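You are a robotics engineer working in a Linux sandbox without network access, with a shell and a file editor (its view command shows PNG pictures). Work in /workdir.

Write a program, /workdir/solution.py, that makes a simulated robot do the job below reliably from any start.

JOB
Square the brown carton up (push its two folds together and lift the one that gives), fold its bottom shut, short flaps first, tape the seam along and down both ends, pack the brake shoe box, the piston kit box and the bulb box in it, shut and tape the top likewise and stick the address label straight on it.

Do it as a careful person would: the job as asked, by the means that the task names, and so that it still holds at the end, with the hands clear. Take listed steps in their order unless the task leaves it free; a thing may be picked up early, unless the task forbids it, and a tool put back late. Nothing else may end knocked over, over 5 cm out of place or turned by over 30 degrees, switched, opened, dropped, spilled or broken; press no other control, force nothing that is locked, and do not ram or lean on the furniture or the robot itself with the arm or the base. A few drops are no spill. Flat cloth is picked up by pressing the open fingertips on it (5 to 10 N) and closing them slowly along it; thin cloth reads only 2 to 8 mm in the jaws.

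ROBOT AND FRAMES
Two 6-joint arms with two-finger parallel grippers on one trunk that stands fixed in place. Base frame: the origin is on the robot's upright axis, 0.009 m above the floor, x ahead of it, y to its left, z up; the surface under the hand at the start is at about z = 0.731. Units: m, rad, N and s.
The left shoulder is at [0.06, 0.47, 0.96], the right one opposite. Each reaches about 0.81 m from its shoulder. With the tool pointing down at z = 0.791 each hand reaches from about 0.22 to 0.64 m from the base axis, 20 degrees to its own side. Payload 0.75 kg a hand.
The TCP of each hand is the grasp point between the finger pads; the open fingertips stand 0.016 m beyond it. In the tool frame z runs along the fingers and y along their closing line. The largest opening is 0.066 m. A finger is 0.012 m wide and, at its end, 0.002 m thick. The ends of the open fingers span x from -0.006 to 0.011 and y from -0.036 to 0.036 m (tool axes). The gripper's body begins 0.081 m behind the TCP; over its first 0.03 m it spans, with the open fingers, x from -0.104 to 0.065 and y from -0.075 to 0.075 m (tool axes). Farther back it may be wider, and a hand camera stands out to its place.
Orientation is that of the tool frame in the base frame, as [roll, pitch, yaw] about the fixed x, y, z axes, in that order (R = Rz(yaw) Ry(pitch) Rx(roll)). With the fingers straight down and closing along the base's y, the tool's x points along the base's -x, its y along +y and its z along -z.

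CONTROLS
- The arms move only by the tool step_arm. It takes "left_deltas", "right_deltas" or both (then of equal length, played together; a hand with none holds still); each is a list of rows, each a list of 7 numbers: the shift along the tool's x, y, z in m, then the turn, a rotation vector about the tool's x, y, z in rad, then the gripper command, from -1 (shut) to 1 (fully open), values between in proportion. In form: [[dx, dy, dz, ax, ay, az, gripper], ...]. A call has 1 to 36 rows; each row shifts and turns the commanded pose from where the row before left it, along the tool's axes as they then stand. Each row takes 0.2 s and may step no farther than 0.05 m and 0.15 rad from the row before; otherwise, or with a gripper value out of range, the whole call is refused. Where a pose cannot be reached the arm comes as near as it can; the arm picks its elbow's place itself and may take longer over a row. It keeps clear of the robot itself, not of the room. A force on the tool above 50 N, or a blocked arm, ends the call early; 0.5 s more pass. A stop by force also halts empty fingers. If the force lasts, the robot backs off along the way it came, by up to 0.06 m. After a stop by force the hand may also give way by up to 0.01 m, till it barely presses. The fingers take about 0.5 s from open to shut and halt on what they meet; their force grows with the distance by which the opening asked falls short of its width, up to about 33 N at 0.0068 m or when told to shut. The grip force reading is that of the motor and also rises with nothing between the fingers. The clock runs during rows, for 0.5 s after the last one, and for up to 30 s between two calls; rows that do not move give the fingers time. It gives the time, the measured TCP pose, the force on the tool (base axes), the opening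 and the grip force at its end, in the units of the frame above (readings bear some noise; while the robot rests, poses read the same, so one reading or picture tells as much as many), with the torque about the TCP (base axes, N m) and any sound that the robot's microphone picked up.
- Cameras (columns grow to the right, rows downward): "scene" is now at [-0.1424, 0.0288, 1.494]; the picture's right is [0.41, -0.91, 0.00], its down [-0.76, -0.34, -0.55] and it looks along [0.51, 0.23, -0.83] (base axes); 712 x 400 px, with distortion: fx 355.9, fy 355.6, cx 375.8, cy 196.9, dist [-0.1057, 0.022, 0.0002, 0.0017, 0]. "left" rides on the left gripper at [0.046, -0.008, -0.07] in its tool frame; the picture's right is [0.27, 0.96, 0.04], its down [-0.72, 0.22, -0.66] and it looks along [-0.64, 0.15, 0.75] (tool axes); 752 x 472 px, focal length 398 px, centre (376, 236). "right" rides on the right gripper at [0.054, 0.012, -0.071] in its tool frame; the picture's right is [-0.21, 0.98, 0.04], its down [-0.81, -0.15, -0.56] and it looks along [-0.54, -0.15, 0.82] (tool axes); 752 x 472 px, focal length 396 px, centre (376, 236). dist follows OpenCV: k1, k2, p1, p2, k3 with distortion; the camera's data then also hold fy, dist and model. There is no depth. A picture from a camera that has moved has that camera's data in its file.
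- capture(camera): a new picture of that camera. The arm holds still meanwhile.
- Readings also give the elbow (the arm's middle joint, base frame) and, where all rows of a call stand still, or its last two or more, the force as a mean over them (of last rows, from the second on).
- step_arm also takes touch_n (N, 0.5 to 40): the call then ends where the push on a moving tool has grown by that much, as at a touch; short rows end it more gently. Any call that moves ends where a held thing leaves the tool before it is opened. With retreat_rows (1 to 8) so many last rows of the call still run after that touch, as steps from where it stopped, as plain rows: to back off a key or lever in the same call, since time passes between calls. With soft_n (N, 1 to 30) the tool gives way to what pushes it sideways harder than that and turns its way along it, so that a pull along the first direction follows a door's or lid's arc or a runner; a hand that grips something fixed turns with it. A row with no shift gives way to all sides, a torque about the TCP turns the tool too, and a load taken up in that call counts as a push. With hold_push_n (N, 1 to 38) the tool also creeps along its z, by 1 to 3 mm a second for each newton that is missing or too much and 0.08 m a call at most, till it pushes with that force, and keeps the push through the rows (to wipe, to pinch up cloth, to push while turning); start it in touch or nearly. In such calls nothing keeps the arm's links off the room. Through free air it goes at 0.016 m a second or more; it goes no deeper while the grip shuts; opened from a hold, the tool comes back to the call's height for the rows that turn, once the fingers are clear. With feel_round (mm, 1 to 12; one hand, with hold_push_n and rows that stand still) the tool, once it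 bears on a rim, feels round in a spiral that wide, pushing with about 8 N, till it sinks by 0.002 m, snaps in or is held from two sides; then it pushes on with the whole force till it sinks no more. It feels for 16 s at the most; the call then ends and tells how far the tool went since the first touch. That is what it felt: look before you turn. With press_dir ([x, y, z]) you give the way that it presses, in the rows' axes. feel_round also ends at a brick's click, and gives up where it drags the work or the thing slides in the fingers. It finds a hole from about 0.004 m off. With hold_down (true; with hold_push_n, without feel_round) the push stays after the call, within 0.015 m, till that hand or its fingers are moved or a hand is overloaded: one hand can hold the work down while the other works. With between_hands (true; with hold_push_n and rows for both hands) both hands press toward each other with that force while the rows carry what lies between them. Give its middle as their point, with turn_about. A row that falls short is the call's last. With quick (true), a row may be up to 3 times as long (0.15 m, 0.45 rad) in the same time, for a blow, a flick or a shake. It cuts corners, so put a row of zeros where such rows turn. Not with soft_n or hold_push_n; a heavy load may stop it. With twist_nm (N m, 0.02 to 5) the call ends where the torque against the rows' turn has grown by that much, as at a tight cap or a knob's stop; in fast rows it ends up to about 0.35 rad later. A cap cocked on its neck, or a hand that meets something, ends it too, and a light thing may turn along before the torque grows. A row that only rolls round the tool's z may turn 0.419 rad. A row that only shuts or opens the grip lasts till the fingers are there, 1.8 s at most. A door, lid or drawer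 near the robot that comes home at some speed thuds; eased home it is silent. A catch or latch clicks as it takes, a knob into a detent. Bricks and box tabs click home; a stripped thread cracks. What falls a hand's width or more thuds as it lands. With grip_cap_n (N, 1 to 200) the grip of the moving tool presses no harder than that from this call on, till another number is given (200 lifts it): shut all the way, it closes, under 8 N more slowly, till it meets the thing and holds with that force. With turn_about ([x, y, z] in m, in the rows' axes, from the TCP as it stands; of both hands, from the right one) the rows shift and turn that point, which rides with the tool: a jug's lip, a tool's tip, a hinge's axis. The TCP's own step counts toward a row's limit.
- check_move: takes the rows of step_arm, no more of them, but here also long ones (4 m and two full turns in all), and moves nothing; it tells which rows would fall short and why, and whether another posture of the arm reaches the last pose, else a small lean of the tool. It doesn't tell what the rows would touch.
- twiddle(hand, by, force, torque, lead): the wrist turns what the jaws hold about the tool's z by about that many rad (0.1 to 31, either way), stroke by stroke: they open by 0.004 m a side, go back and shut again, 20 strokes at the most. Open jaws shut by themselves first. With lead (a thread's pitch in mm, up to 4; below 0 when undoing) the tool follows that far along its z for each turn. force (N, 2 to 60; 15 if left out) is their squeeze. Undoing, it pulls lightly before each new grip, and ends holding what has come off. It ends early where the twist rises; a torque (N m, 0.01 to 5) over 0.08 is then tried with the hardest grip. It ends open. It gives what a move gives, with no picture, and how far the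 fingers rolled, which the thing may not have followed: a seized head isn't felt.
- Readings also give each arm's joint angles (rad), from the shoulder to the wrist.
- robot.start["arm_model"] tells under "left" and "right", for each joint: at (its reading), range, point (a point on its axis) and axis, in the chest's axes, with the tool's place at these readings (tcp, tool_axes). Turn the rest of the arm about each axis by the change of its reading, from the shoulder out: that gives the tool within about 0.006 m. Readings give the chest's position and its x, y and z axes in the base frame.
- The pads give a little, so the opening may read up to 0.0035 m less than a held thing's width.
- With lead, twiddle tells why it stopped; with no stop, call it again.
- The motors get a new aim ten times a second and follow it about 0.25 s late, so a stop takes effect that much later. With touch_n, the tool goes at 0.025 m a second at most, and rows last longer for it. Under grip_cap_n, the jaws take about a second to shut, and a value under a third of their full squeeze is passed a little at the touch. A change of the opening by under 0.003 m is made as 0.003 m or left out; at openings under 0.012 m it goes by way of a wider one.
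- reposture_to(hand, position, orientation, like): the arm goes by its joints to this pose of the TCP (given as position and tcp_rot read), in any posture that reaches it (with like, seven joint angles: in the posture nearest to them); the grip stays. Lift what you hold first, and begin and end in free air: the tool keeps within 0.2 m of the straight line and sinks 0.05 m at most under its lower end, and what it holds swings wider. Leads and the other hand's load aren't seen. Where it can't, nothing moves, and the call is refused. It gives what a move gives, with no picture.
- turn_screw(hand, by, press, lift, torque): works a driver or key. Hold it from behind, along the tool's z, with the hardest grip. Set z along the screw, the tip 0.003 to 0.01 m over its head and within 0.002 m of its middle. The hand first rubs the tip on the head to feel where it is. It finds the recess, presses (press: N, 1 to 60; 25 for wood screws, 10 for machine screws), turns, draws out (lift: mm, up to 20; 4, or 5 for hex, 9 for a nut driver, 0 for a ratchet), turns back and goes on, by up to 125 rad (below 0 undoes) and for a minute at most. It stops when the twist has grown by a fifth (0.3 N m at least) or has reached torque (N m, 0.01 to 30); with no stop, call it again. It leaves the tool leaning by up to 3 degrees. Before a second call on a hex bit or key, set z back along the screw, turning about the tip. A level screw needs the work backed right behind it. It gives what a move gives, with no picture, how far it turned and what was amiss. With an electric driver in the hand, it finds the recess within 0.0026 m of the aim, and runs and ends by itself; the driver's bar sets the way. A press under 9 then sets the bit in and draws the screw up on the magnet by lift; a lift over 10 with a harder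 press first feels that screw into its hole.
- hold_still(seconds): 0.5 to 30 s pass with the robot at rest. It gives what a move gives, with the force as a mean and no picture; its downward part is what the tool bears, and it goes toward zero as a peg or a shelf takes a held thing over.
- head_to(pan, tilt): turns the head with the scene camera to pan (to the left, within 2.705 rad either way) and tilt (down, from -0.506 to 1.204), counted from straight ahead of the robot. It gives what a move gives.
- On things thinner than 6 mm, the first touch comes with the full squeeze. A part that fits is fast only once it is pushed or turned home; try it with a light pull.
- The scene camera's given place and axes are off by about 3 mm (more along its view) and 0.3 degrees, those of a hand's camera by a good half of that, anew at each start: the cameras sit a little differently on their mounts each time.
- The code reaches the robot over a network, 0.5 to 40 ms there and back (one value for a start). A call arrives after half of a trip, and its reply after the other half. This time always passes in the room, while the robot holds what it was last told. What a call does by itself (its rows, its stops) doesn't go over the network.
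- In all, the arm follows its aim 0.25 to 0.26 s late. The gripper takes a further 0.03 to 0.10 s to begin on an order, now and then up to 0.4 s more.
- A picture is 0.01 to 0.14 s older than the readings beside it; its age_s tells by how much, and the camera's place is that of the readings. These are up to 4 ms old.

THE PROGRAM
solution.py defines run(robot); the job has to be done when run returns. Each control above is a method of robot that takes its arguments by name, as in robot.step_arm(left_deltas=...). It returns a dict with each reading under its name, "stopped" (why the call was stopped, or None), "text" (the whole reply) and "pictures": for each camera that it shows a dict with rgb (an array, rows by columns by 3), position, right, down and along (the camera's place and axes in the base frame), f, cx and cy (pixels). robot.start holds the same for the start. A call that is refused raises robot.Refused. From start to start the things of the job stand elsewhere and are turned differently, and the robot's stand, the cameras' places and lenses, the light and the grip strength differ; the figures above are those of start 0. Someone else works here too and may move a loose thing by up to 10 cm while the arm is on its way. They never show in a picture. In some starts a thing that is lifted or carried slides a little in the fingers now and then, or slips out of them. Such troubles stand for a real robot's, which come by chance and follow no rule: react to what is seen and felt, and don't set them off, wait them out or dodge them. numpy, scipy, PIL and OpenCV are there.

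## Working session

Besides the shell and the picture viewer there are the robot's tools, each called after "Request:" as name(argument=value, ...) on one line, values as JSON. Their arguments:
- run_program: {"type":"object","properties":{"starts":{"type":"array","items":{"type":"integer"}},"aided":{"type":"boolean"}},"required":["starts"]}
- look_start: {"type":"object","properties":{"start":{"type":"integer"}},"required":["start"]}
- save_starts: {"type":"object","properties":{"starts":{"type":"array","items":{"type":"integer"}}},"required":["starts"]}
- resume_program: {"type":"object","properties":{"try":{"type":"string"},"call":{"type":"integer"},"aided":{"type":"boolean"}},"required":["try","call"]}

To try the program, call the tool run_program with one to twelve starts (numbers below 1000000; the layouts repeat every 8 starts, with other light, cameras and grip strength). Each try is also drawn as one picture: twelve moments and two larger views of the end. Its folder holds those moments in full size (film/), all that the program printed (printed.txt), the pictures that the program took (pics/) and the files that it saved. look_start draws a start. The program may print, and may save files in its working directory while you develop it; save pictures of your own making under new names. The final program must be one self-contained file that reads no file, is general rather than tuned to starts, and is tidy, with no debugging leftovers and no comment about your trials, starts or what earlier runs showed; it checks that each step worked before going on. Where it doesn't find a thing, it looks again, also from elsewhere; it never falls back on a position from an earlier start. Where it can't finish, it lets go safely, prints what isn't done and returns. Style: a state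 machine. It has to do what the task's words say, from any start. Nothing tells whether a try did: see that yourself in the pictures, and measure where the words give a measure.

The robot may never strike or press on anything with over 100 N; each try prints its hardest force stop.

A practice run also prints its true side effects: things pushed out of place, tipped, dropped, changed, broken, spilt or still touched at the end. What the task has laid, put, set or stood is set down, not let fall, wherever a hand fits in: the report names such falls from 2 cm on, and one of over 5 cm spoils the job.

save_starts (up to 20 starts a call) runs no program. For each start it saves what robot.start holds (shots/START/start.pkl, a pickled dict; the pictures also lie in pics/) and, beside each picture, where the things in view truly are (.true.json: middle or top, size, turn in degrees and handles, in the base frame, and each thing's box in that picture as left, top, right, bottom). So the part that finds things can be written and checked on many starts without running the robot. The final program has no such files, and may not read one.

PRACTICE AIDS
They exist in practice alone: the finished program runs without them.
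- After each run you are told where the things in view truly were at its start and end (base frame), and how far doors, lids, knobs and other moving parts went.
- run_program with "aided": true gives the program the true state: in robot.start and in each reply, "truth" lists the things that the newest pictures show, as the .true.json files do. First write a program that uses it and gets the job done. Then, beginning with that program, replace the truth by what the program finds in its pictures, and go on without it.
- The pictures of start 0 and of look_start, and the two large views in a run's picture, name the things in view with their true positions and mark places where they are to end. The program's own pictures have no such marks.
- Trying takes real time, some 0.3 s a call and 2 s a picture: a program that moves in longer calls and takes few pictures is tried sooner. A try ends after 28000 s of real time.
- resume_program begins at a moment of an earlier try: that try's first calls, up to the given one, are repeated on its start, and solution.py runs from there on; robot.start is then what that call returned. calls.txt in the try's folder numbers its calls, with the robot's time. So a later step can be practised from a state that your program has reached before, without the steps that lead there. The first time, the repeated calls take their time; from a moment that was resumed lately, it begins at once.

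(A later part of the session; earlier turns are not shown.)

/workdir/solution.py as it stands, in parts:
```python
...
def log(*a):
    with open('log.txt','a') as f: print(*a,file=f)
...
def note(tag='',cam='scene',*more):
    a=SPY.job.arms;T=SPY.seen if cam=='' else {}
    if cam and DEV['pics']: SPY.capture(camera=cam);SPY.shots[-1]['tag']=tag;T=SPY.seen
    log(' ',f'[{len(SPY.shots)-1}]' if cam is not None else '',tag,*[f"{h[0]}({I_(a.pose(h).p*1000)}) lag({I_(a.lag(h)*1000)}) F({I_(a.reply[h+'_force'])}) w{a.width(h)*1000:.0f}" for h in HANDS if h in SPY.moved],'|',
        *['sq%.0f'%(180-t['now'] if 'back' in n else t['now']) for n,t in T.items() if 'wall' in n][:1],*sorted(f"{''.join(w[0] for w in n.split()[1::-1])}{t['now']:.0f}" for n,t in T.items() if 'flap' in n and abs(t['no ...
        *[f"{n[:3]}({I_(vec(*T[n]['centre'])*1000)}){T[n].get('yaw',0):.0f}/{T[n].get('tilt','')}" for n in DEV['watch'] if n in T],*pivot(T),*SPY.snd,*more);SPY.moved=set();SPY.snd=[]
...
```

```bash
cd /workdir && ./mk2 -final && awk 'length>140' solution.py | wc -l && grep -c "truth\|log(\|note(\|SPY\|#D" solution.py; python3 -c "import solution" && cp solution.py old/solution168.py
```

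```text
built 1885 lines
0
0
```

Request:
run_program(starts=[128,129,130,131,132,133,134,135,136,137,138,139])

```text
start 128: the program ran to its end; ended at 1177 s after 582 calls; force stops 0; side effects: none; picture: runs/168_start128/film.png
truly, at the start (base frame, m): brown carton middle [0.451, -0.078, 0.733], turned -102.0 degrees; brake shoe box middle [0.369, 0.165, 0.751], turned -101.0 degrees; brown carton inside top [0.407, -0.068, 0.81], turned -102.0 degrees; piston kit box middle [0.481, 0.194, 0.752], turned -119.0 degrees; bulb box middle [0.538, 0.12, 0.749], turned -104.0 degrees; address label middle [0.648, 0.125, 0.806], turned -102.0 degrees; brown carton back bottom flap middle [0.333, -0.205, 0.742], turned to 0.0 degrees (shut 90.0, open 0.0); brown carton front bottom flap middle [0.364, -0.059, 0.733], turned to 0.0 degrees (shut 90.0, open 0.0); brown carton left bottom flap middle [0.375, -0.025, 0.74], turned to 0.0 degrees (shut 90.0, open 0.0); brown carton back wall middle [0.42, -0.224, 0.742], turned to 178.0 degrees (shut 90.0, open 0.0); brown carton left wall middle [0.459, -0.043, 0.74], turned to 2.0 degrees (shut 90.0, open 0.0); brown carton back top flap middle [0.506, -0.243, 0.742], turned to 0.0 degrees (shut 90.0, open 0.0); brown carton front top flap middle [0.538, -0.096, 0.733], turned to 0.0 degrees (shut 90.0, open 0.0); brown carton left top flap middle [0.542, -0.061, 0.74], turned to 0.0 degrees (shut 90.0, open 0.0); label feeder middle [0.674, 0.12, 0.769], turned -102.0 degrees
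truly, at the end (base frame, m): brown carton middle [0.487, -0.082, 0.783], turned -58.0 degrees; address label middle [0.445, -0.107, 0.836], turned -148.0 degrees; brown carton back top flap middle [0.389, -0.144, 0.834], turned to 90.2 degrees (shut 90.0, open 0.0); brown carton right top flap middle [0.461, -0.186, 0.83], turned to 90.0 degrees (shut 90.0, open 0.0); brown carton back wall middle [0.357, -0.164, 0.783], turned to 90.4 degrees (shut 90.0, open 0.0); red tape gun middle [0.399, -0.457, 0.76], turned -68.0 degrees; brown carton right wall middle [0.481, -0.218, 0.783], turned to 89.6 degrees (shut 90.0, open 0.0); brown carton front top flap middle [0.455, -0.102, 0.834], turned to 90.3 degrees (shut 90.0, open 0.0); brown carton left top flap middle [0.383, -0.06, 0.83], turned to 90.0 degrees (shut 90.0, open 0.0)
truly, parts that move: brown carton back bottom flap turns from 90 (shut) to 0 (open) degrees: 0 at the start, -0.2 to 90.3 on the way, 90 at the end; brown carton front bottom flap turns from 90 (shut) to 0 (open) degrees: 0 at the start, 0 to 90.3 on the way, 90 at the end; brown carton left bottom flap turns from 90 (shut) to 0 (open) degrees: 0 at the start, -0.1 to 129.2 on the way, 89.8 at the end; brown carton back wall turns from 90 (shut) to 0 (open) degrees: 178 at the start, 45 to 178 on the way, 90.4 at the end; brown carton left wall turns from 90 (shut) to 0 (open) degrees: 2 at the start, 2 to 135 on the way, 89.6 at the end; brown carton back top flap turns from 90 (shut) to 0 (open) degrees: 0 at the start, -2.1 to 90.3 on the way, 90.2 at the end; brown carton front top flap turns from 90 (shut) to 0 (open) degrees: 0 at the start, -1.4 to 90.3 on the way, 90.3 at the end; brown carton left top flap turns from 90 (shut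) to 0 (open) degrees: 0 at the start, 0 to 122.2 on the way, 90 at the end

start 129: the program ran to its end; ended at 1269 s after 613 calls; force stops 0; side effects: none; picture: runs/168_start129/film.png
truly, at the start (base frame, m): brake shoe box middle [0.297, 0.317, 0.769], turned -70.0 degrees; brown carton inside top [0.302, 0.033, 0.827], turned -64.0 degrees; piston kit box middle [0.38, 0.297, 0.77], turned -79.0 degrees; bulb box middle [0.448, 0.305, 0.767], turned -91.0 degrees; address label middle [0.546, 0.308, 0.824], turned -106.0 degrees; brown carton left wall middle [0.326, 0.084, 0.757], turned to 2.0 degrees (shut 90.0, open 0.0); brown carton back wall middle [0.408, -0.082, 0.759], turned to 178.0 degrees (shut 90.0, open 0.0); brown carton front bottom flap middle [0.262, 0.014, 0.75], turned to 0.0 degrees (shut 90.0, open 0.0); brown carton left bottom flap middle [0.25, 0.047, 0.757], turned to 0.0 degrees (shut 90.0, open 0.0); brown carton front top flap middle [0.422, 0.092, 0.75], turned to 0.0 degrees (shut 90.0, open 0.0); brown carton left top flap middle [0.403, 0.122, 0.757], turned to 0.0 degrees (shut 90.0, open 0.0); brown carton back bottom flap middle [0.328, -0.121, 0.759], turned to 0.0 degrees (shut 90.0, open 0.0); brown carton back top flap middle [0.488, -0.042, 0.759], turned to 0.0 degrees (shut 90.0, open 0.0); label feeder middle [0.571, 0.301, 0.786], turned -106.0 degrees; carton leaflet middle [0.689, -0.02, 0.881], turned -89.0 degrees; red tape gun middle [0.474, -0.348, 0.777], turned 41.0 degrees
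truly, at the end (base frame, m): address label middle [0.441, -0.074, 0.853], turned -145.0 degrees; brown carton right top flap middle [0.461, -0.148, 0.848], turned to 90.0 degrees (shut 90.0, open 0.0); brown carton back top flap middle [0.386, -0.11, 0.851], turned to 90.2 degrees (shut 90.0, open 0.0); red tape gun middle [0.475, -0.353, 0.777], turned 41.0 degrees; brown carton back wall middle [0.355, -0.132, 0.801], turned to 90.0 degrees (shut 90.0, open 0.0); brown carton right wall middle [0.482, -0.18, 0.801], turned to 90.0 degrees (shut 90.0, open 0.0); brown carton front top flap middle [0.45, -0.066, 0.851], turned to 90.3 degrees (shut 90.0, open 0.0); label feeder middle [0.571, 0.301, 0.786], turned -106.0 degrees; brown carton left top flap middle [0.376, -0.028, 0.848], turned to 90.0 degrees (shut 90.0, open 0.0)
truly, parts that move: brown carton left wall turns from 90 (shut) to 0 (open) degrees: 2 at the start, 2 to 135 on the way, 90 at the end; brown carton back wall turns from 90 (shut) to 0 (open) degrees: 178 at the start, 45 to 178 on the way, 90 at the end; brown carton front bottom flap turns from 90 (shut) to 0 (open) degrees: 0 at the start, 0 to 90.3 on the way, 90 at the end; brown carton left bottom flap turns from 90 (shut) to 0 (open) degrees: 0 at the start, -0.7 to 128.2 on the way, 89.8 at the end; brown carton front top flap turns from 90 (shut) to 0 (open) degrees: 0 at the start, 0 to 90.3 on the way, 90.3 at the end; brown carton left top flap turns from 90 (shut) to 0 (open) degrees: 0 at the start, 0 to 122 on the way, 90 at the end; brown carton back bottom flap turns from 90 (shut) to 0 (open) degrees: 0 at the start, 0 to 90.3 on the way, 90 at the end; brown carton back top flap turns from 90 (shut) to 0 (open) degrees: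 0 at the start, -2 to 90.3 on the way, 90.2 at the end
square: the carton has come up flat

start 130: the program ran to its end; ended at 262 s after 191 calls; force stops 0; side effects: none; picture: runs/168_start130/film.png
truly, at the start (base frame, m): brown carton middle [0.442, -0.044, 0.735], turned -92.0 degrees; brake shoe box middle [0.481, 0.22, 0.755], turned -77.0 degrees; brown carton inside top [0.398, -0.042, 0.812], turned -92.0 degrees; piston kit box middle [0.571, 0.183, 0.756], turned -102.0 degrees; bulb box middle [0.65, 0.227, 0.753], turned -93.0 degrees; address label middle [0.742, 0.218, 0.809], turned -97.0 degrees; brown carton left bottom flap middle [0.359, -0.005, 0.742], turned to 0.0 degrees (shut 90.0, open 0.0); brown carton front bottom flap middle [0.353, -0.04, 0.735], turned to 0.0 degrees (shut 90.0, open 0.0); brown carton left wall middle [0.444, -0.009, 0.742], turned to 2.0 degrees (shut 90.0, open 0.0); brown carton back bottom flap middle [0.347, -0.19, 0.744], turned to 0.0 degrees (shut 90.0, open 0.0); brown carton back wall middle [0.436, -0.194, 0.744], turned to 178.0 degrees (shut 90.0, open 0.0); brown carton left top flap middle [0.528, -0.013, 0.742], turned to 0.0 degrees (shut 90.0, open 0.0); brown carton front top flap middle [0.531, -0.048, 0.735], turned to 0.0 degrees (shut 90.0, open 0.0); brown carton back top flap middle [0.524, -0.198, 0.744], turned to 0.0 degrees (shut 90.0, open 0.0); label feeder middle [0.767, 0.215, 0.771], turned -97.0 degrees
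truly, at the end (base frame, m): brown carton middle [0.442, -0.044, 0.735], turned -92.0 degrees; brake shoe box middle [0.481, 0.22, 0.755], turned -77.0 degrees; brown carton inside top [0.398, -0.042, 0.812], turned -92.0 degrees; piston kit box middle [0.571, 0.183, 0.756], turned -102.0 degrees; bulb box middle [0.65, 0.227, 0.753], turned -93.0 degrees; address label middle [0.742, 0.218, 0.809], turned -97.0 degrees; brown carton back bottom flap middle [0.347, -0.19, 0.744], turned to 0.0 degrees (shut 90.0, open 0.0); brown carton right wall middle [0.434, -0.229, 0.738], turned to 2.0 degrees (shut 90.0, open 0.0); brown carton back wall middle [0.436, -0.194, 0.744], turned to 178.0 degrees (shut 90.0, open 0.0); red tape gun middle [0.534, -0.427, 0.762], turned -30.0 degrees; brown carton back top flap middle [0.524, -0.198, 0.744], turned to 0.0 degrees (shut 90.0, open 0.0)
truly, parts that move: brown carton left bottom flap turns from 90 (shut) to 0 (open) degrees: 0 at the start, 0 to 0 on the way, 0 at the end; brown carton front bottom flap turns from 90 (shut) to 0 (open) degrees: 0 at the start, 0 to 0 on the way, 0 at the end; brown carton left wall turns from 90 (shut) to 0 (open) degrees: 2 at the start, 2 to 2 on the way, 2 at the end; brown carton back bottom flap turns from 90 (shut) to 0 (open) degrees: 0 at the start, 0 to 0 on the way, 0 at the end; brown carton back wall turns from 90 (shut) to 0 (open) degrees: 178 at the start, 178 to 178 on the way, 178 at the end; brown carton left top flap turns from 90 (shut) to 0 (open) degrees: 0 at the start, 0 to 0 on the way, 0 at the end; brown carton front top flap turns from 90 (shut) to 0 (open) degrees: 0 at the start, 0 to 0 on the way, 0 at the end; brown carton back top flap turns from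 90 (shut) to 0 (open) degrees: 0 at the start, 0 to 0 on the way, 0 at the end
survey: the pictures of the flat carton do not agree
survey: the pictures of the flat carton do not agree
survey: the pictures of the flat carton do not agree
survey: the pictures of the flat carton do not agree
survey: the pictures of the flat carton do not agree
Not done: square the carton up; shut and tape the bottom; pack the boxes; shut and tape the top; stick the label on

start 131: the program ran to its end; ended at 1238 s after 612 calls; force stops 1, the hardest at 50 N; side effects: none; picture: runs/168_start131/film.png
truly, at the start (base frame, m): brown carton middle [0.428, 0.043, 0.735], turned -87.0 degrees; brake shoe box middle [0.302, 0.265, 0.755], turned -77.0 degrees; brown carton inside top [0.383, 0.041, 0.811], turned -87.0 degrees; piston kit box middle [0.388, 0.317, 0.757], turned -77.0 degrees; bulb box middle [0.465, 0.276, 0.753], turned -92.0 degrees; address label middle [0.573, 0.283, 0.808], turned -82.0 degrees; brown carton front bottom flap middle [0.339, 0.038, 0.735], turned to 0.0 degrees (shut 90.0, open 0.0); brown carton left bottom flap middle [0.341, 0.074, 0.741], turned to 0.0 degrees (shut 90.0, open 0.0); brown carton back bottom flap middle [0.348, -0.111, 0.744], turned to 0.0 degrees (shut 90.0, open 0.0); brown carton left wall middle [0.426, 0.078, 0.741], turned to 2.0 degrees (shut 90.0, open 0.0); brown carton back wall middle [0.436, -0.106, 0.744], turned to 178.0 degrees (shut 90.0, open 0.0); brown carton left top flap middle [0.511, 0.083, 0.741], turned to 0.0 degrees (shut 90.0, open 0.0); brown carton front top flap middle [0.517, 0.048, 0.735], turned to 0.0 degrees (shut 90.0, open 0.0); brown carton back top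 flap middle [0.525, -0.101, 0.744], turned to 0.0 degrees (shut 90.0, open 0.0); label feeder middle [0.598, 0.287, 0.77], turned -82.0 degrees; carton leaflet middle [0.701, -0.019, 0.866], turned -90.0 degrees
truly, at the end (base frame, m): brown carton middle [0.481, -0.081, 0.785], turned -60.0 degrees; address label middle [0.438, -0.108, 0.838], turned -150.0 degrees; brown carton right top flap middle [0.451, -0.184, 0.832], turned to 90.0 degrees (shut 90.0, open 0.0); brown carton back top flap middle [0.382, -0.14, 0.836], turned to 90.2 degrees (shut 90.0, open 0.0); brown carton back wall middle [0.348, -0.159, 0.785], turned to 90.6 degrees (shut 90.0, open 0.0); brown carton right wall middle [0.47, -0.217, 0.785], turned to 89.4 degrees (shut 90.0, open 0.0); brown carton front top flap middle [0.448, -0.1, 0.836], turned to 90.3 degrees (shut 90.0, open 0.0); brown carton left top flap middle [0.378, -0.056, 0.832], turned to 90.0 degrees (shut 90.0, open 0.0); red tape gun middle [0.508, -0.349, 0.762], turned -5.0 degrees
truly, parts that move: brown carton front bottom flap turns from 90 (shut) to 0 (open) degrees: 0 at the start, 0 to 90.3 on the way, 90 at the end; brown carton left bottom flap turns from 90 (shut) to 0 (open) degrees: 0 at the start, 0 to 131.1 on the way, 89.9 at the end; brown carton back bottom flap turns from 90 (shut) to 0 (open) degrees: 0 at the start, -0.7 to 90.3 on the way, 90 at the end; brown carton left wall turns from 90 (shut) to 0 (open) degrees: 2 at the start, 2 to 135 on the way, 89.4 at the end; brown carton back wall turns from 90 (shut) to 0 (open) degrees: 178 at the start, 45 to 178 on the way, 90.6 at the end; brown carton left top flap turns from 90 (shut) to 0 (open) degrees: 0 at the start, 0 to 121.7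 on the way, 90 at the end; brown carton front top flap turns from 90 (shut) to 0 (open) degrees: 0 at the start, -1.2 to 90.3 on the way, 90.3 at the end; brown carton back top flap turns from 90 (shut) to 0 (open) degrees: 0 at the start, -1.2 to 90.3 on the way, 90.2 at the end
square: stopped in row 2 (left hand): the force on the tool passed its limit at 50 N (the readings are from after the stop); the commanded pose is now the measured one

start 132: the program ran to its end; ended at 1201 s after 594 calls; force stops 0; side effects: none; picture: runs/168_start132/film.png
truly, at the start (base frame, m): brown carton middle [0.413, -0.099, 0.747], turned -83.0 degrees; brake shoe box middle [0.404, 0.141, 0.767], turned -93.0 degrees; brown carton inside top [0.369, -0.105, 0.824], turned -83.0 degrees; piston kit box middle [0.57, 0.072, 0.769], turned 48.0 degrees; bulb box middle [0.506, 0.171, 0.765], turned 95.0 degrees; address label middle [0.685, 0.166, 0.82], turned -104.0 degrees; brown carton front bottom flap middle [0.325, -0.11, 0.747], turned to 0.0 degrees (shut 90.0, open 0.0); brown carton left bottom flap middle [0.324, -0.075, 0.754], turned to 0.0 degrees (shut 90.0, open 0.0); brown carton back bottom flap middle [0.344, -0.259, 0.756], turned to 0.0 degrees (shut 90.0, open 0.0); brown carton left wall middle [0.408, -0.064, 0.754], turned to 2.0 degrees (shut 90.0, open 0.0); brown carton back wall middle [0.432, -0.248, 0.756], turned to 178.0 degrees (shut 90.0, open 0.0); brown carton left top flap middle [0.493, -0.054, 0.754], turned to 0.0 degrees (shut 90.0, open 0.0); brown carton front top flap middle [0.501, -0.088, 0.747], turned to 0.0 degrees (shut 90.0, open 0.0); brown carton back top flap middle [0.52, -0.237, 0.756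], turned to 0.0 degrees (shut 90.0, open 0.0); label feeder middle [0.711, 0.159, 0.783], turned -104.0 degrees; red tape gun middle [0.387, -0.441, 0.774], turned -45.0 degrees
truly, at the end (base frame, m): address label middle [0.442, -0.104, 0.85], turned -148.0 degrees; brown carton right top flap middle [0.458, -0.18, 0.844], turned to 90.0 degrees (shut 90.0, open 0.0); brown carton back top flap middle [0.386, -0.138, 0.848], turned to 90.2 degrees (shut 90.0, open 0.0); red tape gun middle [0.386, -0.442, 0.774], turned -43.0 degrees; brown carton back wall middle [0.354, -0.159, 0.798], turned to 90.3 degrees (shut 90.0, open 0.0); brown carton right wall middle [0.478, -0.212, 0.798], turned to 89.7 degrees (shut 90.0, open 0.0); brown carton front top flap middle [0.451, -0.096, 0.848], turned to 90.3 degrees (shut 90.0, open 0.0); brown carton left top flap middle [0.38, -0.055, 0.844], turned to 90.0 degrees (shut 90.0, open 0.0)
truly, parts that move: brown carton front bottom flap turns from 90 (shut) to 0 (open) degrees: 0 at the start, -0.1 to 90.3 on the way, 90 at the end; brown carton left bottom flap turns from 90 (shut) to 0 (open) degrees: 0 at the start, 0 to 130.7 on the way, 89.8 at the end; brown carton back bottom flap turns from 90 (shut) to 0 (open) degrees: 0 at the start, -1.5 to 90.3 on the way, 90 at the end; brown carton left wall turns from 90 (shut) to 0 (open) degrees: 2 at the start, 2 to 135 on the way, 89.7 at the end; brown carton back wall turns from 90 (shut) to 0 (open) degrees: 178 at the start, 45 to 178 on the way, 90.3 at the end; brown carton left top flap turns from 90 (shut) to 0 (open) degrees: 0 at the start, 0 to 121.6 on the way, 90 at the end; brown carton front top flap turns from 90 (shut) to 0 (open) degrees: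 0 at the start, -0.5 to 90.3 on the way, 90.3 at the end; brown carton back top flap turns from 90 (shut) to 0 (open) degrees: 0 at the start, -1.9 to 90.3 on the way, 90.2 at the end

start 133: the program ran to its end; ended at 1232 s after 597 calls; force stops 0; side effects: none; picture: runs/168_start133/film.png
truly, at the start (base frame, m): brown carton middle [0.446, -0.056, 0.748], turned -101.0 degrees; brake shoe box middle [0.664, 0.099, 0.766], turned 97.0 degrees; brown carton inside top [0.402, -0.047, 0.825], turned -101.0 degrees; piston kit box middle [0.432, 0.139, 0.768], turned 97.0 degrees; bulb box middle [0.569, 0.195, 0.764], turned -89.0 degrees; address label middle [0.741, 0.217, 0.822], turned -128.0 degrees; brown carton back bottom flap middle [0.329, -0.185, 0.757], turned to 0.0 degrees (shut 90.0, open 0.0); brown carton back wall middle [0.416, -0.203, 0.757], turned to 178.0 degrees (shut 90.0, open 0.0); brown carton front bottom flap middle [0.359, -0.038, 0.748], turned to 0.0 degrees (shut 90.0, open 0.0); brown carton left bottom flap middle [0.369, -0.005, 0.755], turned to 0.0 degrees (shut 90.0, open 0.0); brown carton left wall middle [0.453, -0.022, 0.755], turned to 2.0 degrees (shut 90.0, open 0.0); brown carton back top flap middle [0.503, -0.22, 0.757], turned to 0.0 degrees (shut 90.0, open 0.0); brown carton front top flap middle [0.533, -0.074, 0.748], turned to 0.0 degrees (shut 90.0, open 0.0); brown carton left top flap middle [0.536, -0.038, 0.755], turned to 0.0 degrees (shut 90.0, open 0.0); red tape gun middle [0.481, -0.432, 0.776], turned 28.0 degrees
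truly, at the end (base frame, m): address label middle [0.444, -0.095, 0.851], turned -145.0 degrees; brown carton back top flap middle [0.389, -0.133, 0.85], turned to 90.2 degrees (shut 90.0, open 0.0); brown carton right top flap middle [0.462, -0.172, 0.846], turned to 90.0 degrees (shut 90.0, open 0.0); brown carton back wall middle [0.358, -0.155, 0.799], turned to 90.6 degrees (shut 90.0, open 0.0); brown carton right wall middle [0.484, -0.204, 0.799], turned to 89.4 degrees (shut 90.0, open 0.0); red tape gun middle [0.483, -0.437, 0.776], turned 27.0 degrees; brown carton front top flap middle [0.453, -0.089, 0.849], turned to 90.3 degrees (shut 90.0, open 0.0); brown carton left top flap middle [0.38, -0.05, 0.846], turned to 90.0 degrees (shut 90.0, open 0.0)
truly, parts that move: brown carton back bottom flap turns from 90 (shut) to 0 (open) degrees: 0 at the start, -1.5 to 90.3 on the way, 90 at the end; brown carton back wall turns from 90 (shut) to 0 (open) degrees: 178 at the start, 45 to 178 on the way, 90.6 at the end; brown carton front bottom flap turns from 90 (shut) to 0 (open) degrees: 0 at the start, -1.4 to 90.3 on the way, 90 at the end; brown carton left bottom flap turns from 90 (shut) to 0 (open) degrees: 0 at the start, 0 to 129 on the way, 89.8 at the end; brown carton left wall turns from 90 (shut) to 0 (open) degrees: 2 at the start, 2 to 135 on the way, 89.4 at the end; brown carton back top flap turns from 90 (shut) to 0 (open) degrees: 0 at the start, -1.6 to 90.3 on the way, 90.2 at the end; brown carton front top flap turns from 90 (shut) to 0 (open) degrees: 0 at the start, -0.9 to 90.3 on the way, 90.3 at the end; brown carton left top flap turns from 90 (shut) to 0 (open) degrees: 0 at the start, 0 to 122.3 on the way, 90 at the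 end

start 134: the program ran to its end; ended at 1213 s after 591 calls; force stops 0; side effects: none; picture: runs/168_start134/film.png
truly, at the start (base frame, m): brown carton middle [0.451, -0.105, 0.737], turned -105.0 degrees; brake shoe box middle [0.476, 0.147, 0.758], turned 62.0 degrees; brown carton inside top [0.408, -0.094, 0.814], turned -105.0 degrees; piston kit box middle [0.391, 0.169, 0.759], turned 65.0 degrees; bulb box middle [0.555, 0.093, 0.756], turned -115.0 degrees; address label middle [0.657, 0.089, 0.81], turned -105.0 degrees; brown carton back bottom flap middle [0.327, -0.227, 0.746], turned to 0.0 degrees (shut 90.0, open 0.0); brown carton front bottom flap middle [0.365, -0.082, 0.737], turned to 0.0 degrees (shut 90.0, open 0.0); brown carton left bottom flap middle [0.378, -0.049, 0.744], turned to 0.0 degrees (shut 90.0, open 0.0); brown carton back wall middle [0.413, -0.25, 0.746], turned to 178.0 degrees (shut 90.0, open 0.0); brown carton left wall middle [0.46, -0.071, 0.744], turned to 2.0 degrees (shut 90.0, open 0.0); brown carton back top flap middle [0.499, -0.272, 0.746], turned to 0.0 degrees (shut 90.0, open 0.0); brown carton front top flap middle [0.537, -0.127, 0.737], turned to 0.0 degrees (shut 90.0, open 0.0); brown carton left top flap middle [0.542, -0.092, 0.744], turned to 0.0 degrees (shut 90.0, open 0.0); label feeder middle [0.682, 0.083, 0.773], turned -105.0 degrees
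truly, at the end (base frame, m): address label middle [0.438, -0.105, 0.84], turned -149.0 degrees; brown carton right top flap middle [0.453, -0.184, 0.834], turned to 90.0 degrees (shut 90.0, open 0.0); brown carton back top flap middle [0.383, -0.141, 0.838], turned to 90.2 degrees (shut 90.0, open 0.0); brown carton back wall middle [0.35, -0.16, 0.788], turned to 90.3 degrees (shut 90.0, open 0.0); brown carton right wall middle [0.472, -0.217, 0.788], turned to 89.7 degrees (shut 90.0, open 0.0); red tape gun middle [0.401, -0.474, 0.764], turned -31.0 degrees; brown carton front top flap middle [0.449, -0.101, 0.838], turned to 90.3 degrees (shut 90.0, open 0.0); brown carton left top flap middle [0.378, -0.057, 0.834], turned to 90.0 degrees (shut 90.0, open 0.0)
truly, parts that move: brown carton back bottom flap turns from 90 (shut) to 0 (open) degrees: 0 at the start, -1.4 to 90.3 on the way, 90 at the end; brown carton front bottom flap turns from 90 (shut) to 0 (open) degrees: 0 at the start, -1.5 to 90.3 on the way, 90 at the end; brown carton left bottom flap turns from 90 (shut) to 0 (open) degrees: 0 at the start, 0 to 129 on the way, 89.8 at the end; brown carton back wall turns from 90 (shut) to 0 (open) degrees: 178 at the start, 45.1 to 178 on the way, 90.3 at the end; brown carton left wall turns from 90 (shut) to 0 (open) degrees: 2 at the start, 2 to 134.9 on the way, 89.7 at the end; brown carton back top flap turns from 90 (shut) to 0 (open) degrees: 0 at the start, -2.8 to 90.4 on the way, 90.2 at the end; brown carton front top flap turns from 90 (shut) to 0 (open) degrees: 0 at the start, -0.8 to 90.3 on the way, 90.3 at the end; brown carton left top flap turns from 90 (shut) to 0 (open) degrees: 0 at the start, 0 to 121.5 on the way, 90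 at the end

start 135: the program ran to its end; ended at 1207 s after 609 calls; force stops 0; side effects: none; picture: runs/168_start135/film.png
truly, at the start (base frame, m): brown carton middle [0.45, -0.101, 0.735], turned -104.0 degrees; brake shoe box middle [0.383, 0.111, 0.753], turned -89.0 degrees; brown carton inside top [0.406, -0.091, 0.812], turned -104.0 degrees; piston kit box middle [0.535, 0.115, 0.755], turned 61.0 degrees; bulb box middle [0.459, 0.134, 0.751], turned 67.0 degrees; address label middle [0.654, 0.095, 0.808], turned -104.0 degrees; brown carton back bottom flap middle [0.327, -0.225, 0.744], turned to 0.0 degrees (shut 90.0, open 0.0); brown carton front bottom flap middle [0.363, -0.08, 0.735], turned to 0.0 degrees (shut 90.0, open 0.0); brown carton left bottom flap middle [0.376, -0.047, 0.742], turned to 0.0 degrees (shut 90.0, open 0.0); brown carton back wall middle [0.413, -0.247, 0.744], turned to 178.0 degrees (shut 90.0, open 0.0); brown carton left wall middle [0.458, -0.067, 0.742], turned to 2.0 degrees (shut 90.0, open 0.0); brown carton back top flap middle [0.499, -0.269, 0.744], turned to 0.0 degrees (shut 90.0, open 0.0); brown carton front top flap middle [0.536, -0.123, 0.735], turned to 0.0 degrees (shut 90.0, open 0.0); brown carton left top flap middle [0.54, -0.088, 0.742], turned to 0.0 degrees (shut 90.0, open 0.0); label feeder middle [0.679, 0.088, 0.771], turned -104.0 degrees
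truly, at the end (base frame, m): address label middle [0.447, -0.105, 0.838], turned -149.0 degrees; brown carton right top flap middle [0.461, -0.184, 0.832], turned to 90.0 degrees (shut 90.0, open 0.0); brown carton back top flap middle [0.39, -0.14, 0.836], turned to 90.2 degrees (shut 90.0, open 0.0); brown carton back wall middle [0.357, -0.159, 0.786], turned to 90.2 degrees (shut 90.0, open 0.0); brown carton right wall middle [0.48, -0.216, 0.786], turned to 89.8 degrees (shut 90.0, open 0.0); brown carton front top flap middle [0.457, -0.1, 0.836], turned to 90.3 degrees (shut 90.0, open 0.0); red tape gun middle [0.408, -0.488, 0.762], turned -114.0 degrees; brown carton left top flap middle [0.386, -0.057, 0.832], turned to 90.0 degrees (shut 90.0, open 0.0)
truly, parts that move: brown carton back bottom flap turns from 90 (shut) to 0 (open) degrees: 0 at the start, -1.5 to 90.3 on the way, 90 at the end; brown carton front bottom flap turns from 90 (shut) to 0 (open) degrees: 0 at the start, -1.1 to 90.3 on the way, 90 at the end; brown carton left bottom flap turns from 90 (shut) to 0 (open) degrees: 0 at the start, 0 to 128 on the way, 89.8 at the end; brown carton back wall turns from 90 (shut) to 0 (open) degrees: 178 at the start, 45 to 178 on the way, 90.2 at the end; brown carton left wall turns from 90 (shut) to 0 (open) degrees: 2 at the start, 2 to 135 on the way, 89.8 at the end; brown carton back top flap turns from 90 (shut) to 0 (open) degrees: 0 at the start, -0.4 to 90.3 on the way, 90.2 at the end; brown carton front top flap turns from 90 (shut) to 0 (open) degrees: 0 at the start, -1.8 to 90.3 on the way, 90.3 at the end; brown carton left top flap turns from 90 (shut) to 0 (open) degrees: 0 at the start, 0 to 121.9 on the way, 90 at the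 end
pick_box: the bulb box has moved

start 136: the program ran to its end; ended at 1190 s after 581 calls; force stops 0; side effects: none; picture: runs/168_start136/film.png
truly, at the start (base frame, m): brown carton middle [0.451, -0.078, 0.733], turned -102.0 degrees; brake shoe box middle [0.369, 0.165, 0.751], turned -101.0 degrees; brown carton inside top [0.407, -0.068, 0.81], turned -102.0 degrees; piston kit box middle [0.481, 0.194, 0.752], turned -119.0 degrees; bulb box middle [0.538, 0.12, 0.749], turned -104.0 degrees; address label middle [0.648, 0.125, 0.806], turned -102.0 degrees; brown carton back bottom flap middle [0.333, -0.205, 0.742], turned to 0.0 degrees (shut 90.0, open 0.0); brown carton front bottom flap middle [0.364, -0.059, 0.733], turned to 0.0 degrees (shut 90.0, open 0.0); brown carton left bottom flap middle [0.375, -0.025, 0.74], turned to 0.0 degrees (shut 90.0, open 0.0); brown carton back wall middle [0.42, -0.224, 0.742], turned to 178.0 degrees (shut 90.0, open 0.0); brown carton left wall middle [0.459, -0.043, 0.74], turned to 2.0 degrees (shut 90.0, open 0.0); brown carton back top flap middle [0.506, -0.243, 0.742], turned to 0.0 degrees (shut 90.0, open 0.0); brown carton left top flap middle [0.542, -0.061, 0.74], turned to 0.0 degrees (shut 90.0, open 0.0); brown carton front top flap middle [0.538, -0.096, 0.733], turned to 0.0 degrees (shut 90.0, open 0.0)
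truly, at the end (base frame, m): brown carton middle [0.489, -0.075, 0.783], turned -59.0 degrees; address label middle [0.445, -0.097, 0.836], turned -149.0 degrees; brown carton right top flap middle [0.462, -0.179, 0.83], turned to 90.0 degrees (shut 90.0, open 0.0); brown carton back top flap middle [0.391, -0.137, 0.834], turned to 90.2 degrees (shut 90.0, open 0.0); brown carton back wall middle [0.359, -0.156, 0.784], turned to 90.8 degrees (shut 90.0, open 0.0); red tape gun middle [0.399, -0.451, 0.76], turned -67.0 degrees; brown carton right wall middle [0.482, -0.212, 0.784], turned to 89.2 degrees (shut 90.0, open 0.0); brown carton front top flap middle [0.456, -0.095, 0.834], turned to 90.3 degrees (shut 90.0, open 0.0); brown carton left top flap middle [0.386, -0.053, 0.83], turned to 90.0 degrees (shut 90.0, open 0.0)
truly, parts that move: brown carton back bottom flap turns from 90 (shut) to 0 (open) degrees: 0 at the start, 0 to 90.3 on the way, 90 at the end; brown carton front bottom flap turns from 90 (shut) to 0 (open) degrees: 0 at the start, 0 to 90.3 on the way, 90 at the end; brown carton left bottom flap turns from 90 (shut) to 0 (open) degrees: 0 at the start, 0 to 128.9 on the way, 89.8 at the end; brown carton back wall turns from 90 (shut) to 0 (open) degrees: 178 at the start, 45 to 178 on the way, 90.8 at the end; brown carton left wall turns from 90 (shut) to 0 (open) degrees: 2 at the start, 2 to 135 on the way, 89.2 at the end; brown carton back top flap turns from 90 (shut) to 0 (open) degrees: 0 at the start, -1.5 to 90.3 on the way, 90.2 at the end; brown carton left top flap turns from 90 (shut) to 0 (open) degrees: 0 at the start, 0 to 122 on the way, 90 at the end; brown carton front top flap turns from 90 (shut) to 0 (open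) degrees: 0 at the start, -1.8 to 90.3 on the way, 90.3 at the end

start 137: the program ran to its end; ended at 1230 s after 586 calls; force stops 0; side effects: none; picture: runs/168_start137/film.png
truly, at the start (base frame, m): brake shoe box middle [0.297, 0.317, 0.769], turned -70.0 degrees; brown carton inside top [0.302, 0.033, 0.827], turned -64.0 degrees; piston kit box middle [0.38, 0.297, 0.77], turned -79.0 degrees; bulb box middle [0.448, 0.305, 0.767], turned -91.0 degrees; address label middle [0.546, 0.308, 0.824], turned -106.0 degrees; brown carton back wall middle [0.408, -0.082, 0.759], turned to 178.0 degrees (shut 90.0, open 0.0); brown carton left wall middle [0.326, 0.084, 0.757], turned to 2.0 degrees (shut 90.0, open 0.0); brown carton front bottom flap middle [0.262, 0.014, 0.75], turned to 0.0 degrees (shut 90.0, open 0.0); brown carton back bottom flap middle [0.328, -0.121, 0.759], turned to 0.0 degrees (shut 90.0, open 0.0); brown carton left bottom flap middle [0.25, 0.047, 0.757], turned to 0.0 degrees (shut 90.0, open 0.0); brown carton front top flap middle [0.422, 0.092, 0.75], turned to 0.0 degrees (shut 90.0, open 0.0); brown carton back top flap middle [0.488, -0.042, 0.759], turned to 0.0 degrees (shut 90.0, open 0.0); brown carton left top flap middle [0.403, 0.122, 0.757], turned to 0.0 degrees (shut 90.0, open 0.0); carton leaflet middle [0.689, -0.02, 0.881], turned -89.0 degrees; label feeder middle [0.571, 0.301, 0.786], turned -106.0 degrees; red tape gun middle [0.474, -0.348, 0.777], turned 41.0 degrees
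truly, at the end (base frame, m): address label middle [0.438, -0.076, 0.853], turned -143.0 degrees; brown carton right top flap middle [0.46, -0.151, 0.848], turned to 90.0 degrees (shut 90.0, open 0.0); brown carton back top flap middle [0.386, -0.115, 0.851], turned to 90.2 degrees (shut 90.0, open 0.0); red tape gun middle [0.474, -0.354, 0.777], turned 41.0 degrees; brown carton back wall middle [0.355, -0.138, 0.801], turned to 90.4 degrees (shut 90.0, open 0.0); brown carton right wall middle [0.483, -0.182, 0.801], turned to 89.6 degrees (shut 90.0, open 0.0); brown carton front top flap middle [0.447, -0.068, 0.851], turned to 90.3 degrees (shut 90.0, open 0.0); brown carton left top flap middle [0.373, -0.033, 0.848], turned to 90.0 degrees (shut 90.0, open 0.0); label feeder middle [0.571, 0.301, 0.786], turned -106.0 degrees
truly, parts that move: brown carton back wall turns from 90 (shut) to 0 (open) degrees: 178 at the start, 45 to 178 on the way, 90.4 at the end; brown carton left wall turns from 90 (shut) to 0 (open) degrees: 2 at the start, 2 to 135 on the way, 89.6 at the end; brown carton front bottom flap turns from 90 (shut) to 0 (open) degrees: 0 at the start, 0 to 90.3 on the way, 90 at the end; brown carton back bottom flap turns from 90 (shut) to 0 (open) degrees: 0 at the start, 0 to 90.3 on the way, 90 at the end; brown carton left bottom flap turns from 90 (shut) to 0 (open) degrees: 0 at the start, 0 to 127.9 on the way, 89.8 at the end; brown carton front top flap turns from 90 (shut) to 0 (open) degrees: 0 at the start, -0.8 to 90.3 on the way, 90.3 at the end; brown carton back top flap turns from 90 (shut) to 0 (open) degrees: 0 at the start, -2.4 to 90.3 on the way, 90.2 at the end; brown carton left top flap turns from 90 (shut) to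 0 (open) degrees: 0 at the start, 0 to 121.4 on the way, 90 at the end

start 138: the program ran to its end; ended at 1223 s after 601 calls; force stops 0; side effects: none; picture: runs/168_start138/film.png
truly, at the start (base frame, m): brown carton middle [0.442, -0.044, 0.735], turned -92.0 degrees; brake shoe box middle [0.481, 0.22, 0.755], turned -77.0 degrees; brown carton inside top [0.398, -0.042, 0.812], turned -92.0 degrees; piston kit box middle [0.571, 0.183, 0.756], turned -102.0 degrees; bulb box middle [0.65, 0.227, 0.753], turned -93.0 degrees; address label middle [0.742, 0.218, 0.809], turned -97.0 degrees; brown carton front bottom flap middle [0.353, -0.04, 0.735], turned to 0.0 degrees (shut 90.0, open 0.0); brown carton left bottom flap middle [0.359, -0.005, 0.742], turned to 0.0 degrees (shut 90.0, open 0.0); brown carton back bottom flap middle [0.347, -0.19, 0.744], turned to 0.0 degrees (shut 90.0, open 0.0); brown carton left wall middle [0.444, -0.009, 0.742], turned to 2.0 degrees (shut 90.0, open 0.0); brown carton back wall middle [0.436, -0.194, 0.744], turned to 178.0 degrees (shut 90.0, open 0.0); brown carton front top flap middle [0.531, -0.048, 0.735], turned to 0.0 degrees (shut 90.0, open 0.0); brown carton left top flap middle [0.528, -0.013, 0.742], turned to 0.0 degrees (shut 90.0, open 0.0); brown carton back top flap middle [0.524, -0.198, 0.744], turned to 0.0 degrees (shut 90.0, open 0.0)
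truly, at the end (base frame, m): address label middle [0.445, -0.099, 0.838], turned -148.0 degrees; brown carton back top flap middle [0.391, -0.137, 0.836], turned to 90.2 degrees (shut 90.0, open 0.0); brown carton right top flap middle [0.461, -0.178, 0.833], turned to 90.0 degrees (shut 90.0, open 0.0); brown carton back wall middle [0.359, -0.157, 0.786], turned to 91.8 degrees (shut 90.0, open 0.0); brown carton right wall middle [0.481, -0.21, 0.786], turned to 88.2 degrees (shut 90.0, open 0.0); brown carton front top flap middle [0.455, -0.093, 0.836], turned to 90.3 degrees (shut 90.0, open 0.0); brown carton left top flap middle [0.385, -0.052, 0.833], turned to 90.0 degrees (shut 90.0, open 0.0); red tape gun middle [0.53, -0.427, 0.762], turned -30.0 degrees
truly, parts that move: brown carton front bottom flap turns from 90 (shut) to 0 (open) degrees: 0 at the start, 0 to 90.3 on the way, 90 at the end; brown carton left bottom flap turns from 90 (shut) to 0 (open) degrees: 0 at the start, 0 to 129 on the way, 89.9 at the end; brown carton back bottom flap turns from 90 (shut) to 0 (open) degrees: 0 at the start, 0 to 90.3 on the way, 90 at the end; brown carton left wall turns from 90 (shut) to 0 (open) degrees: 2 at the start, 2 to 135 on the way, 88.2 at the end; brown carton back wall turns from 90 (shut) to 0 (open) degrees: 178 at the start, 45 to 178 on the way, 91.8 at the end; brown carton front top flap turns from 90 (shut) to 0 (open) degrees: 0 at the start, -0.8 to 90.3 on the way, 90.3 at the end; brown carton left top flap turns from 90 (shut) to 0 (open) degrees: 0 at the start, 0 to 121.9 on the way, 90 at the end; brown carton back top flap turns from 90 (shut) to 0 (open) degrees: 0 at the start, -1.9 to 90.3 on the way, 90.2 at the end
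pick_box: the bulb box has moved

start 139: the program ran to its end; ended at 1256 s after 632 calls; force stops 0; side effects: none; picture: runs/168_start139/film.png
truly, at the start (base frame, m): brown carton middle [0.428, 0.043, 0.735], turned -87.0 degrees; brake shoe box middle [0.302, 0.265, 0.755], turned -77.0 degrees; brown carton inside top [0.383, 0.041, 0.811], turned -87.0 degrees; piston kit box middle [0.388, 0.317, 0.757], turned -77.0 degrees; bulb box middle [0.465, 0.276, 0.753], turned -92.0 degrees; address label middle [0.573, 0.283, 0.808], turned -82.0 degrees; brown carton back bottom flap middle [0.348, -0.111, 0.744], turned to 0.0 degrees (shut 90.0, open 0.0); brown carton front bottom flap middle [0.339, 0.038, 0.735], turned to 0.0 degrees (shut 90.0, open 0.0); brown carton back wall middle [0.436, -0.106, 0.744], turned to 178.0 degrees (shut 90.0, open 0.0); brown carton left bottom flap middle [0.341, 0.074, 0.741], turned to 0.0 degrees (shut 90.0, open 0.0); brown carton left wall middle [0.426, 0.078, 0.741], turned to 2.0 degrees (shut 90.0, open 0.0); label feeder middle [0.598, 0.287, 0.77], turned -82.0 degrees; brown carton back top flap middle [0.525, -0.101, 0.744], turned to 0.0 degrees (shut 90.0, open 0.0); brown carton front top flap middle [0.517, 0.048, 0.735], turned to 0.0 degrees (shut 90.0, open 0.0); brown carton left top flap middle [0.511, 0.083, 0.741], turned to 0.0 degrees (shut 90.0, open 0.0); carton leaflet middle [0.701, -0.019, 0.866], turned -90.0 degrees
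truly, at the end (base frame, m): address label middle [0.429, -0.11, 0.838], turned -149.0 degrees; brown carton right top flap middle [0.441, -0.189, 0.832], turned to 90.0 degrees (shut 90.0, open 0.0); brown carton back top flap middle [0.371, -0.145, 0.836], turned to 90.2 degrees (shut 90.0, open 0.0); brown carton back wall middle [0.338, -0.164, 0.785], turned to 90.6 degrees (shut 90.0, open 0.0); brown carton right wall middle [0.46, -0.222, 0.785], turned to 89.4 degrees (shut 90.0, open 0.0); brown carton front top flap middle [0.438, -0.105, 0.836], turned to 90.3 degrees (shut 90.0, open 0.0); brown carton left top flap middle [0.368, -0.061, 0.832], turned to 90.0 degrees (shut 90.0, open 0.0); red tape gun middle [0.51, -0.346, 0.762], turned -7.0 degrees
truly, parts that move: brown carton back bottom flap turns from 90 (shut) to 0 (open) degrees: 0 at the start, -1 to 90.3 on the way, 90 at the end; brown carton front bottom flap turns from 90 (shut) to 0 (open) degrees: 0 at the start, 0 to 90.3 on the way, 90 at the end; brown carton back wall turns from 90 (shut) to 0 (open) degrees: 178 at the start, 45 to 178 on the way, 90.6 at the end; brown carton left bottom flap turns from 90 (shut) to 0 (open) degrees: 0 at the start, 0 to 132.3 on the way, 89.9 at the end; brown carton left wall turns from 90 (shut) to 0 (open) degrees: 2 at the start, 2 to 135 on the way, 89.4 at the end; brown carton back top flap turns from 90 (shut) to 0 (open) degrees: 0 at the start, -1.3 to 90.3 on the way, 90.2 at the end; brown carton front top flap turns from 90 (shut) to 0 (open) degrees: 0 at the start, -1.2 to 90.3 on the way, 90.3 at the end; brown carton left top flap turns from 90 (shut) to 0 (open) degrees: 0 at the start, 0 to 122.8 on the way, 90 at the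 end
square: the carton has come up flat
pick_box: the brake shoe box has moved
```

```bash
cd /workdir; ls runs/168_start130/ runs/168_start130/pics | head -30 | tr '\n' ' '; ./mk2 -q -t 0 -stop square; grep -n -B4 -A3 -i "stop" runs/168_start131/calls.txt | cut -c1-200 | head -20; sed -n 36,52p runs/168_start131/calls.txt | cut -c1-120
```

```text
runs/168_start130/: calls.txt film film.png pics printed.txt solution.py  runs/168_start130/pics: 000_left.json 000_left.png 000_right.json 000_right.png 000_scene.json 000_scene.png 006_scene.json 006_scene.png 009_right.json 009_right.png 012_right.json 012_right.png 014_right.json 014_right.png 016_right.json 016_right.png 019_right.json 019_right.png 021_right.json 021_right.png 024_right.json built 2029 lines
36 55.7 s capture
37 58.6 s step_arm
38 58.7 s capture
39 60.4 s step_arm
40 60.4 s capture
41 64.6 s step_arm
42 64.6 s capture
43 68.6 s step_arm
44 68.6 s capture
45 71.9 s head_to
46 72.0 s capture
47 73.5 s capture
48 74.8 s capture
49 76.0 s capture
50 76.2 s capture
51 76.8 s capture
52 77.0 s capture
```

Request:
run_program(starts=[130], aided=true)

```text
start 130: the program ran to its end; ended at 37 s after 26 calls; force stops 0; side effects: none; picture: runs/169_start130/film.png
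truly, at the start (base frame, m): brown carton middle [0.442, -0.044, 0.735], turned -92.0 degrees; brake shoe box middle [0.481, 0.22, 0.755], turned -77.0 degrees; brown carton inside top [0.398, -0.042, 0.812], turned -92.0 degrees; piston kit box middle [0.571, 0.183, 0.756], turned -102.0 degrees; bulb box middle [0.65, 0.227, 0.753], turned -93.0 degrees; address label middle [0.742, 0.218, 0.809], turned -97.0 degrees; brown carton left bottom flap middle [0.359, -0.005, 0.742], turned to 0.0 degrees (shut 90.0, open 0.0); brown carton front bottom flap middle [0.353, -0.04, 0.735], turned to 0.0 degrees (shut 90.0, open 0.0); brown carton left wall middle [0.444, -0.009, 0.742], turned to 2.0 degrees (shut 90.0, open 0.0); brown carton back bottom flap middle [0.347, -0.19, 0.744], turned to 0.0 degrees (shut 90.0, open 0.0); brown carton back wall middle [0.436, -0.194, 0.744], turned to 178.0 degrees (shut 90.0, open 0.0); brown carton left top flap middle [0.528, -0.013, 0.742], turned to 0.0 degrees (shut 90.0, open 0.0); brown carton front top flap middle [0.531, -0.048, 0.735], turned to 0.0 degrees (shut 90.0, open 0.0); brown carton back top flap middle [0.524, -0.198, 0.744], turned to 0.0 degrees (shut 90.0, open 0.0); label feeder middle [0.767, 0.215, 0.771], turned -97.0 degrees
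truly, at the end (base frame, m): brown carton middle [0.442, -0.044, 0.735], turned -92.0 degrees; brake shoe box middle [0.481, 0.22, 0.755], turned -77.0 degrees; brown carton inside top [0.398, -0.042, 0.812], turned -92.0 degrees; piston kit box middle [0.571, 0.183, 0.756], turned -102.0 degrees; bulb box middle [0.65, 0.227, 0.753], turned -93.0 degrees; address label middle [0.742, 0.218, 0.809], turned -97.0 degrees; brown carton back bottom flap middle [0.347, -0.19, 0.744], turned to 0.0 degrees (shut 90.0, open 0.0); brown carton right wall middle [0.434, -0.229, 0.738], turned to 2.0 degrees (shut 90.0, open 0.0); brown carton back wall middle [0.436, -0.194, 0.744], turned to 178.0 degrees (shut 90.0, open 0.0); red tape gun middle [0.534, -0.427, 0.762], turned -30.0 degrees; brown carton back top flap middle [0.524, -0.198, 0.744], turned to 0.0 degrees (shut 90.0, open 0.0)
truly, parts that move: brown carton left bottom flap turns from 90 (shut) to 0 (open) degrees: 0 at the start, 0 to 0 on the way, 0 at the end; brown carton front bottom flap turns from 90 (shut) to 0 (open) degrees: 0 at the start, 0 to 0 on the way, 0 at the end; brown carton left wall turns from 90 (shut) to 0 (open) degrees: 2 at the start, 2 to 2 on the way, 2 at the end; brown carton back bottom flap turns from 90 (shut) to 0 (open) degrees: 0 at the start, 0 to 0 on the way, 0 at the end; brown carton back wall turns from 90 (shut) to 0 (open) degrees: 178 at the start, 178 to 178 on the way, 178 at the end; brown carton left top flap turns from 90 (shut) to 0 (open) degrees: 0 at the start, 0 to 0 on the way, 0 at the end; brown carton front top flap turns from 90 (shut) to 0 (open) degrees: 0 at the start, 0 to 0 on the way, 0 at the end; brown carton back top flap turns from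 90 (shut) to 0 (open) degrees: 0 at the start, 0 to 0 on the way, 0 at the end
survey: the pictures of the flat carton do not agree
```

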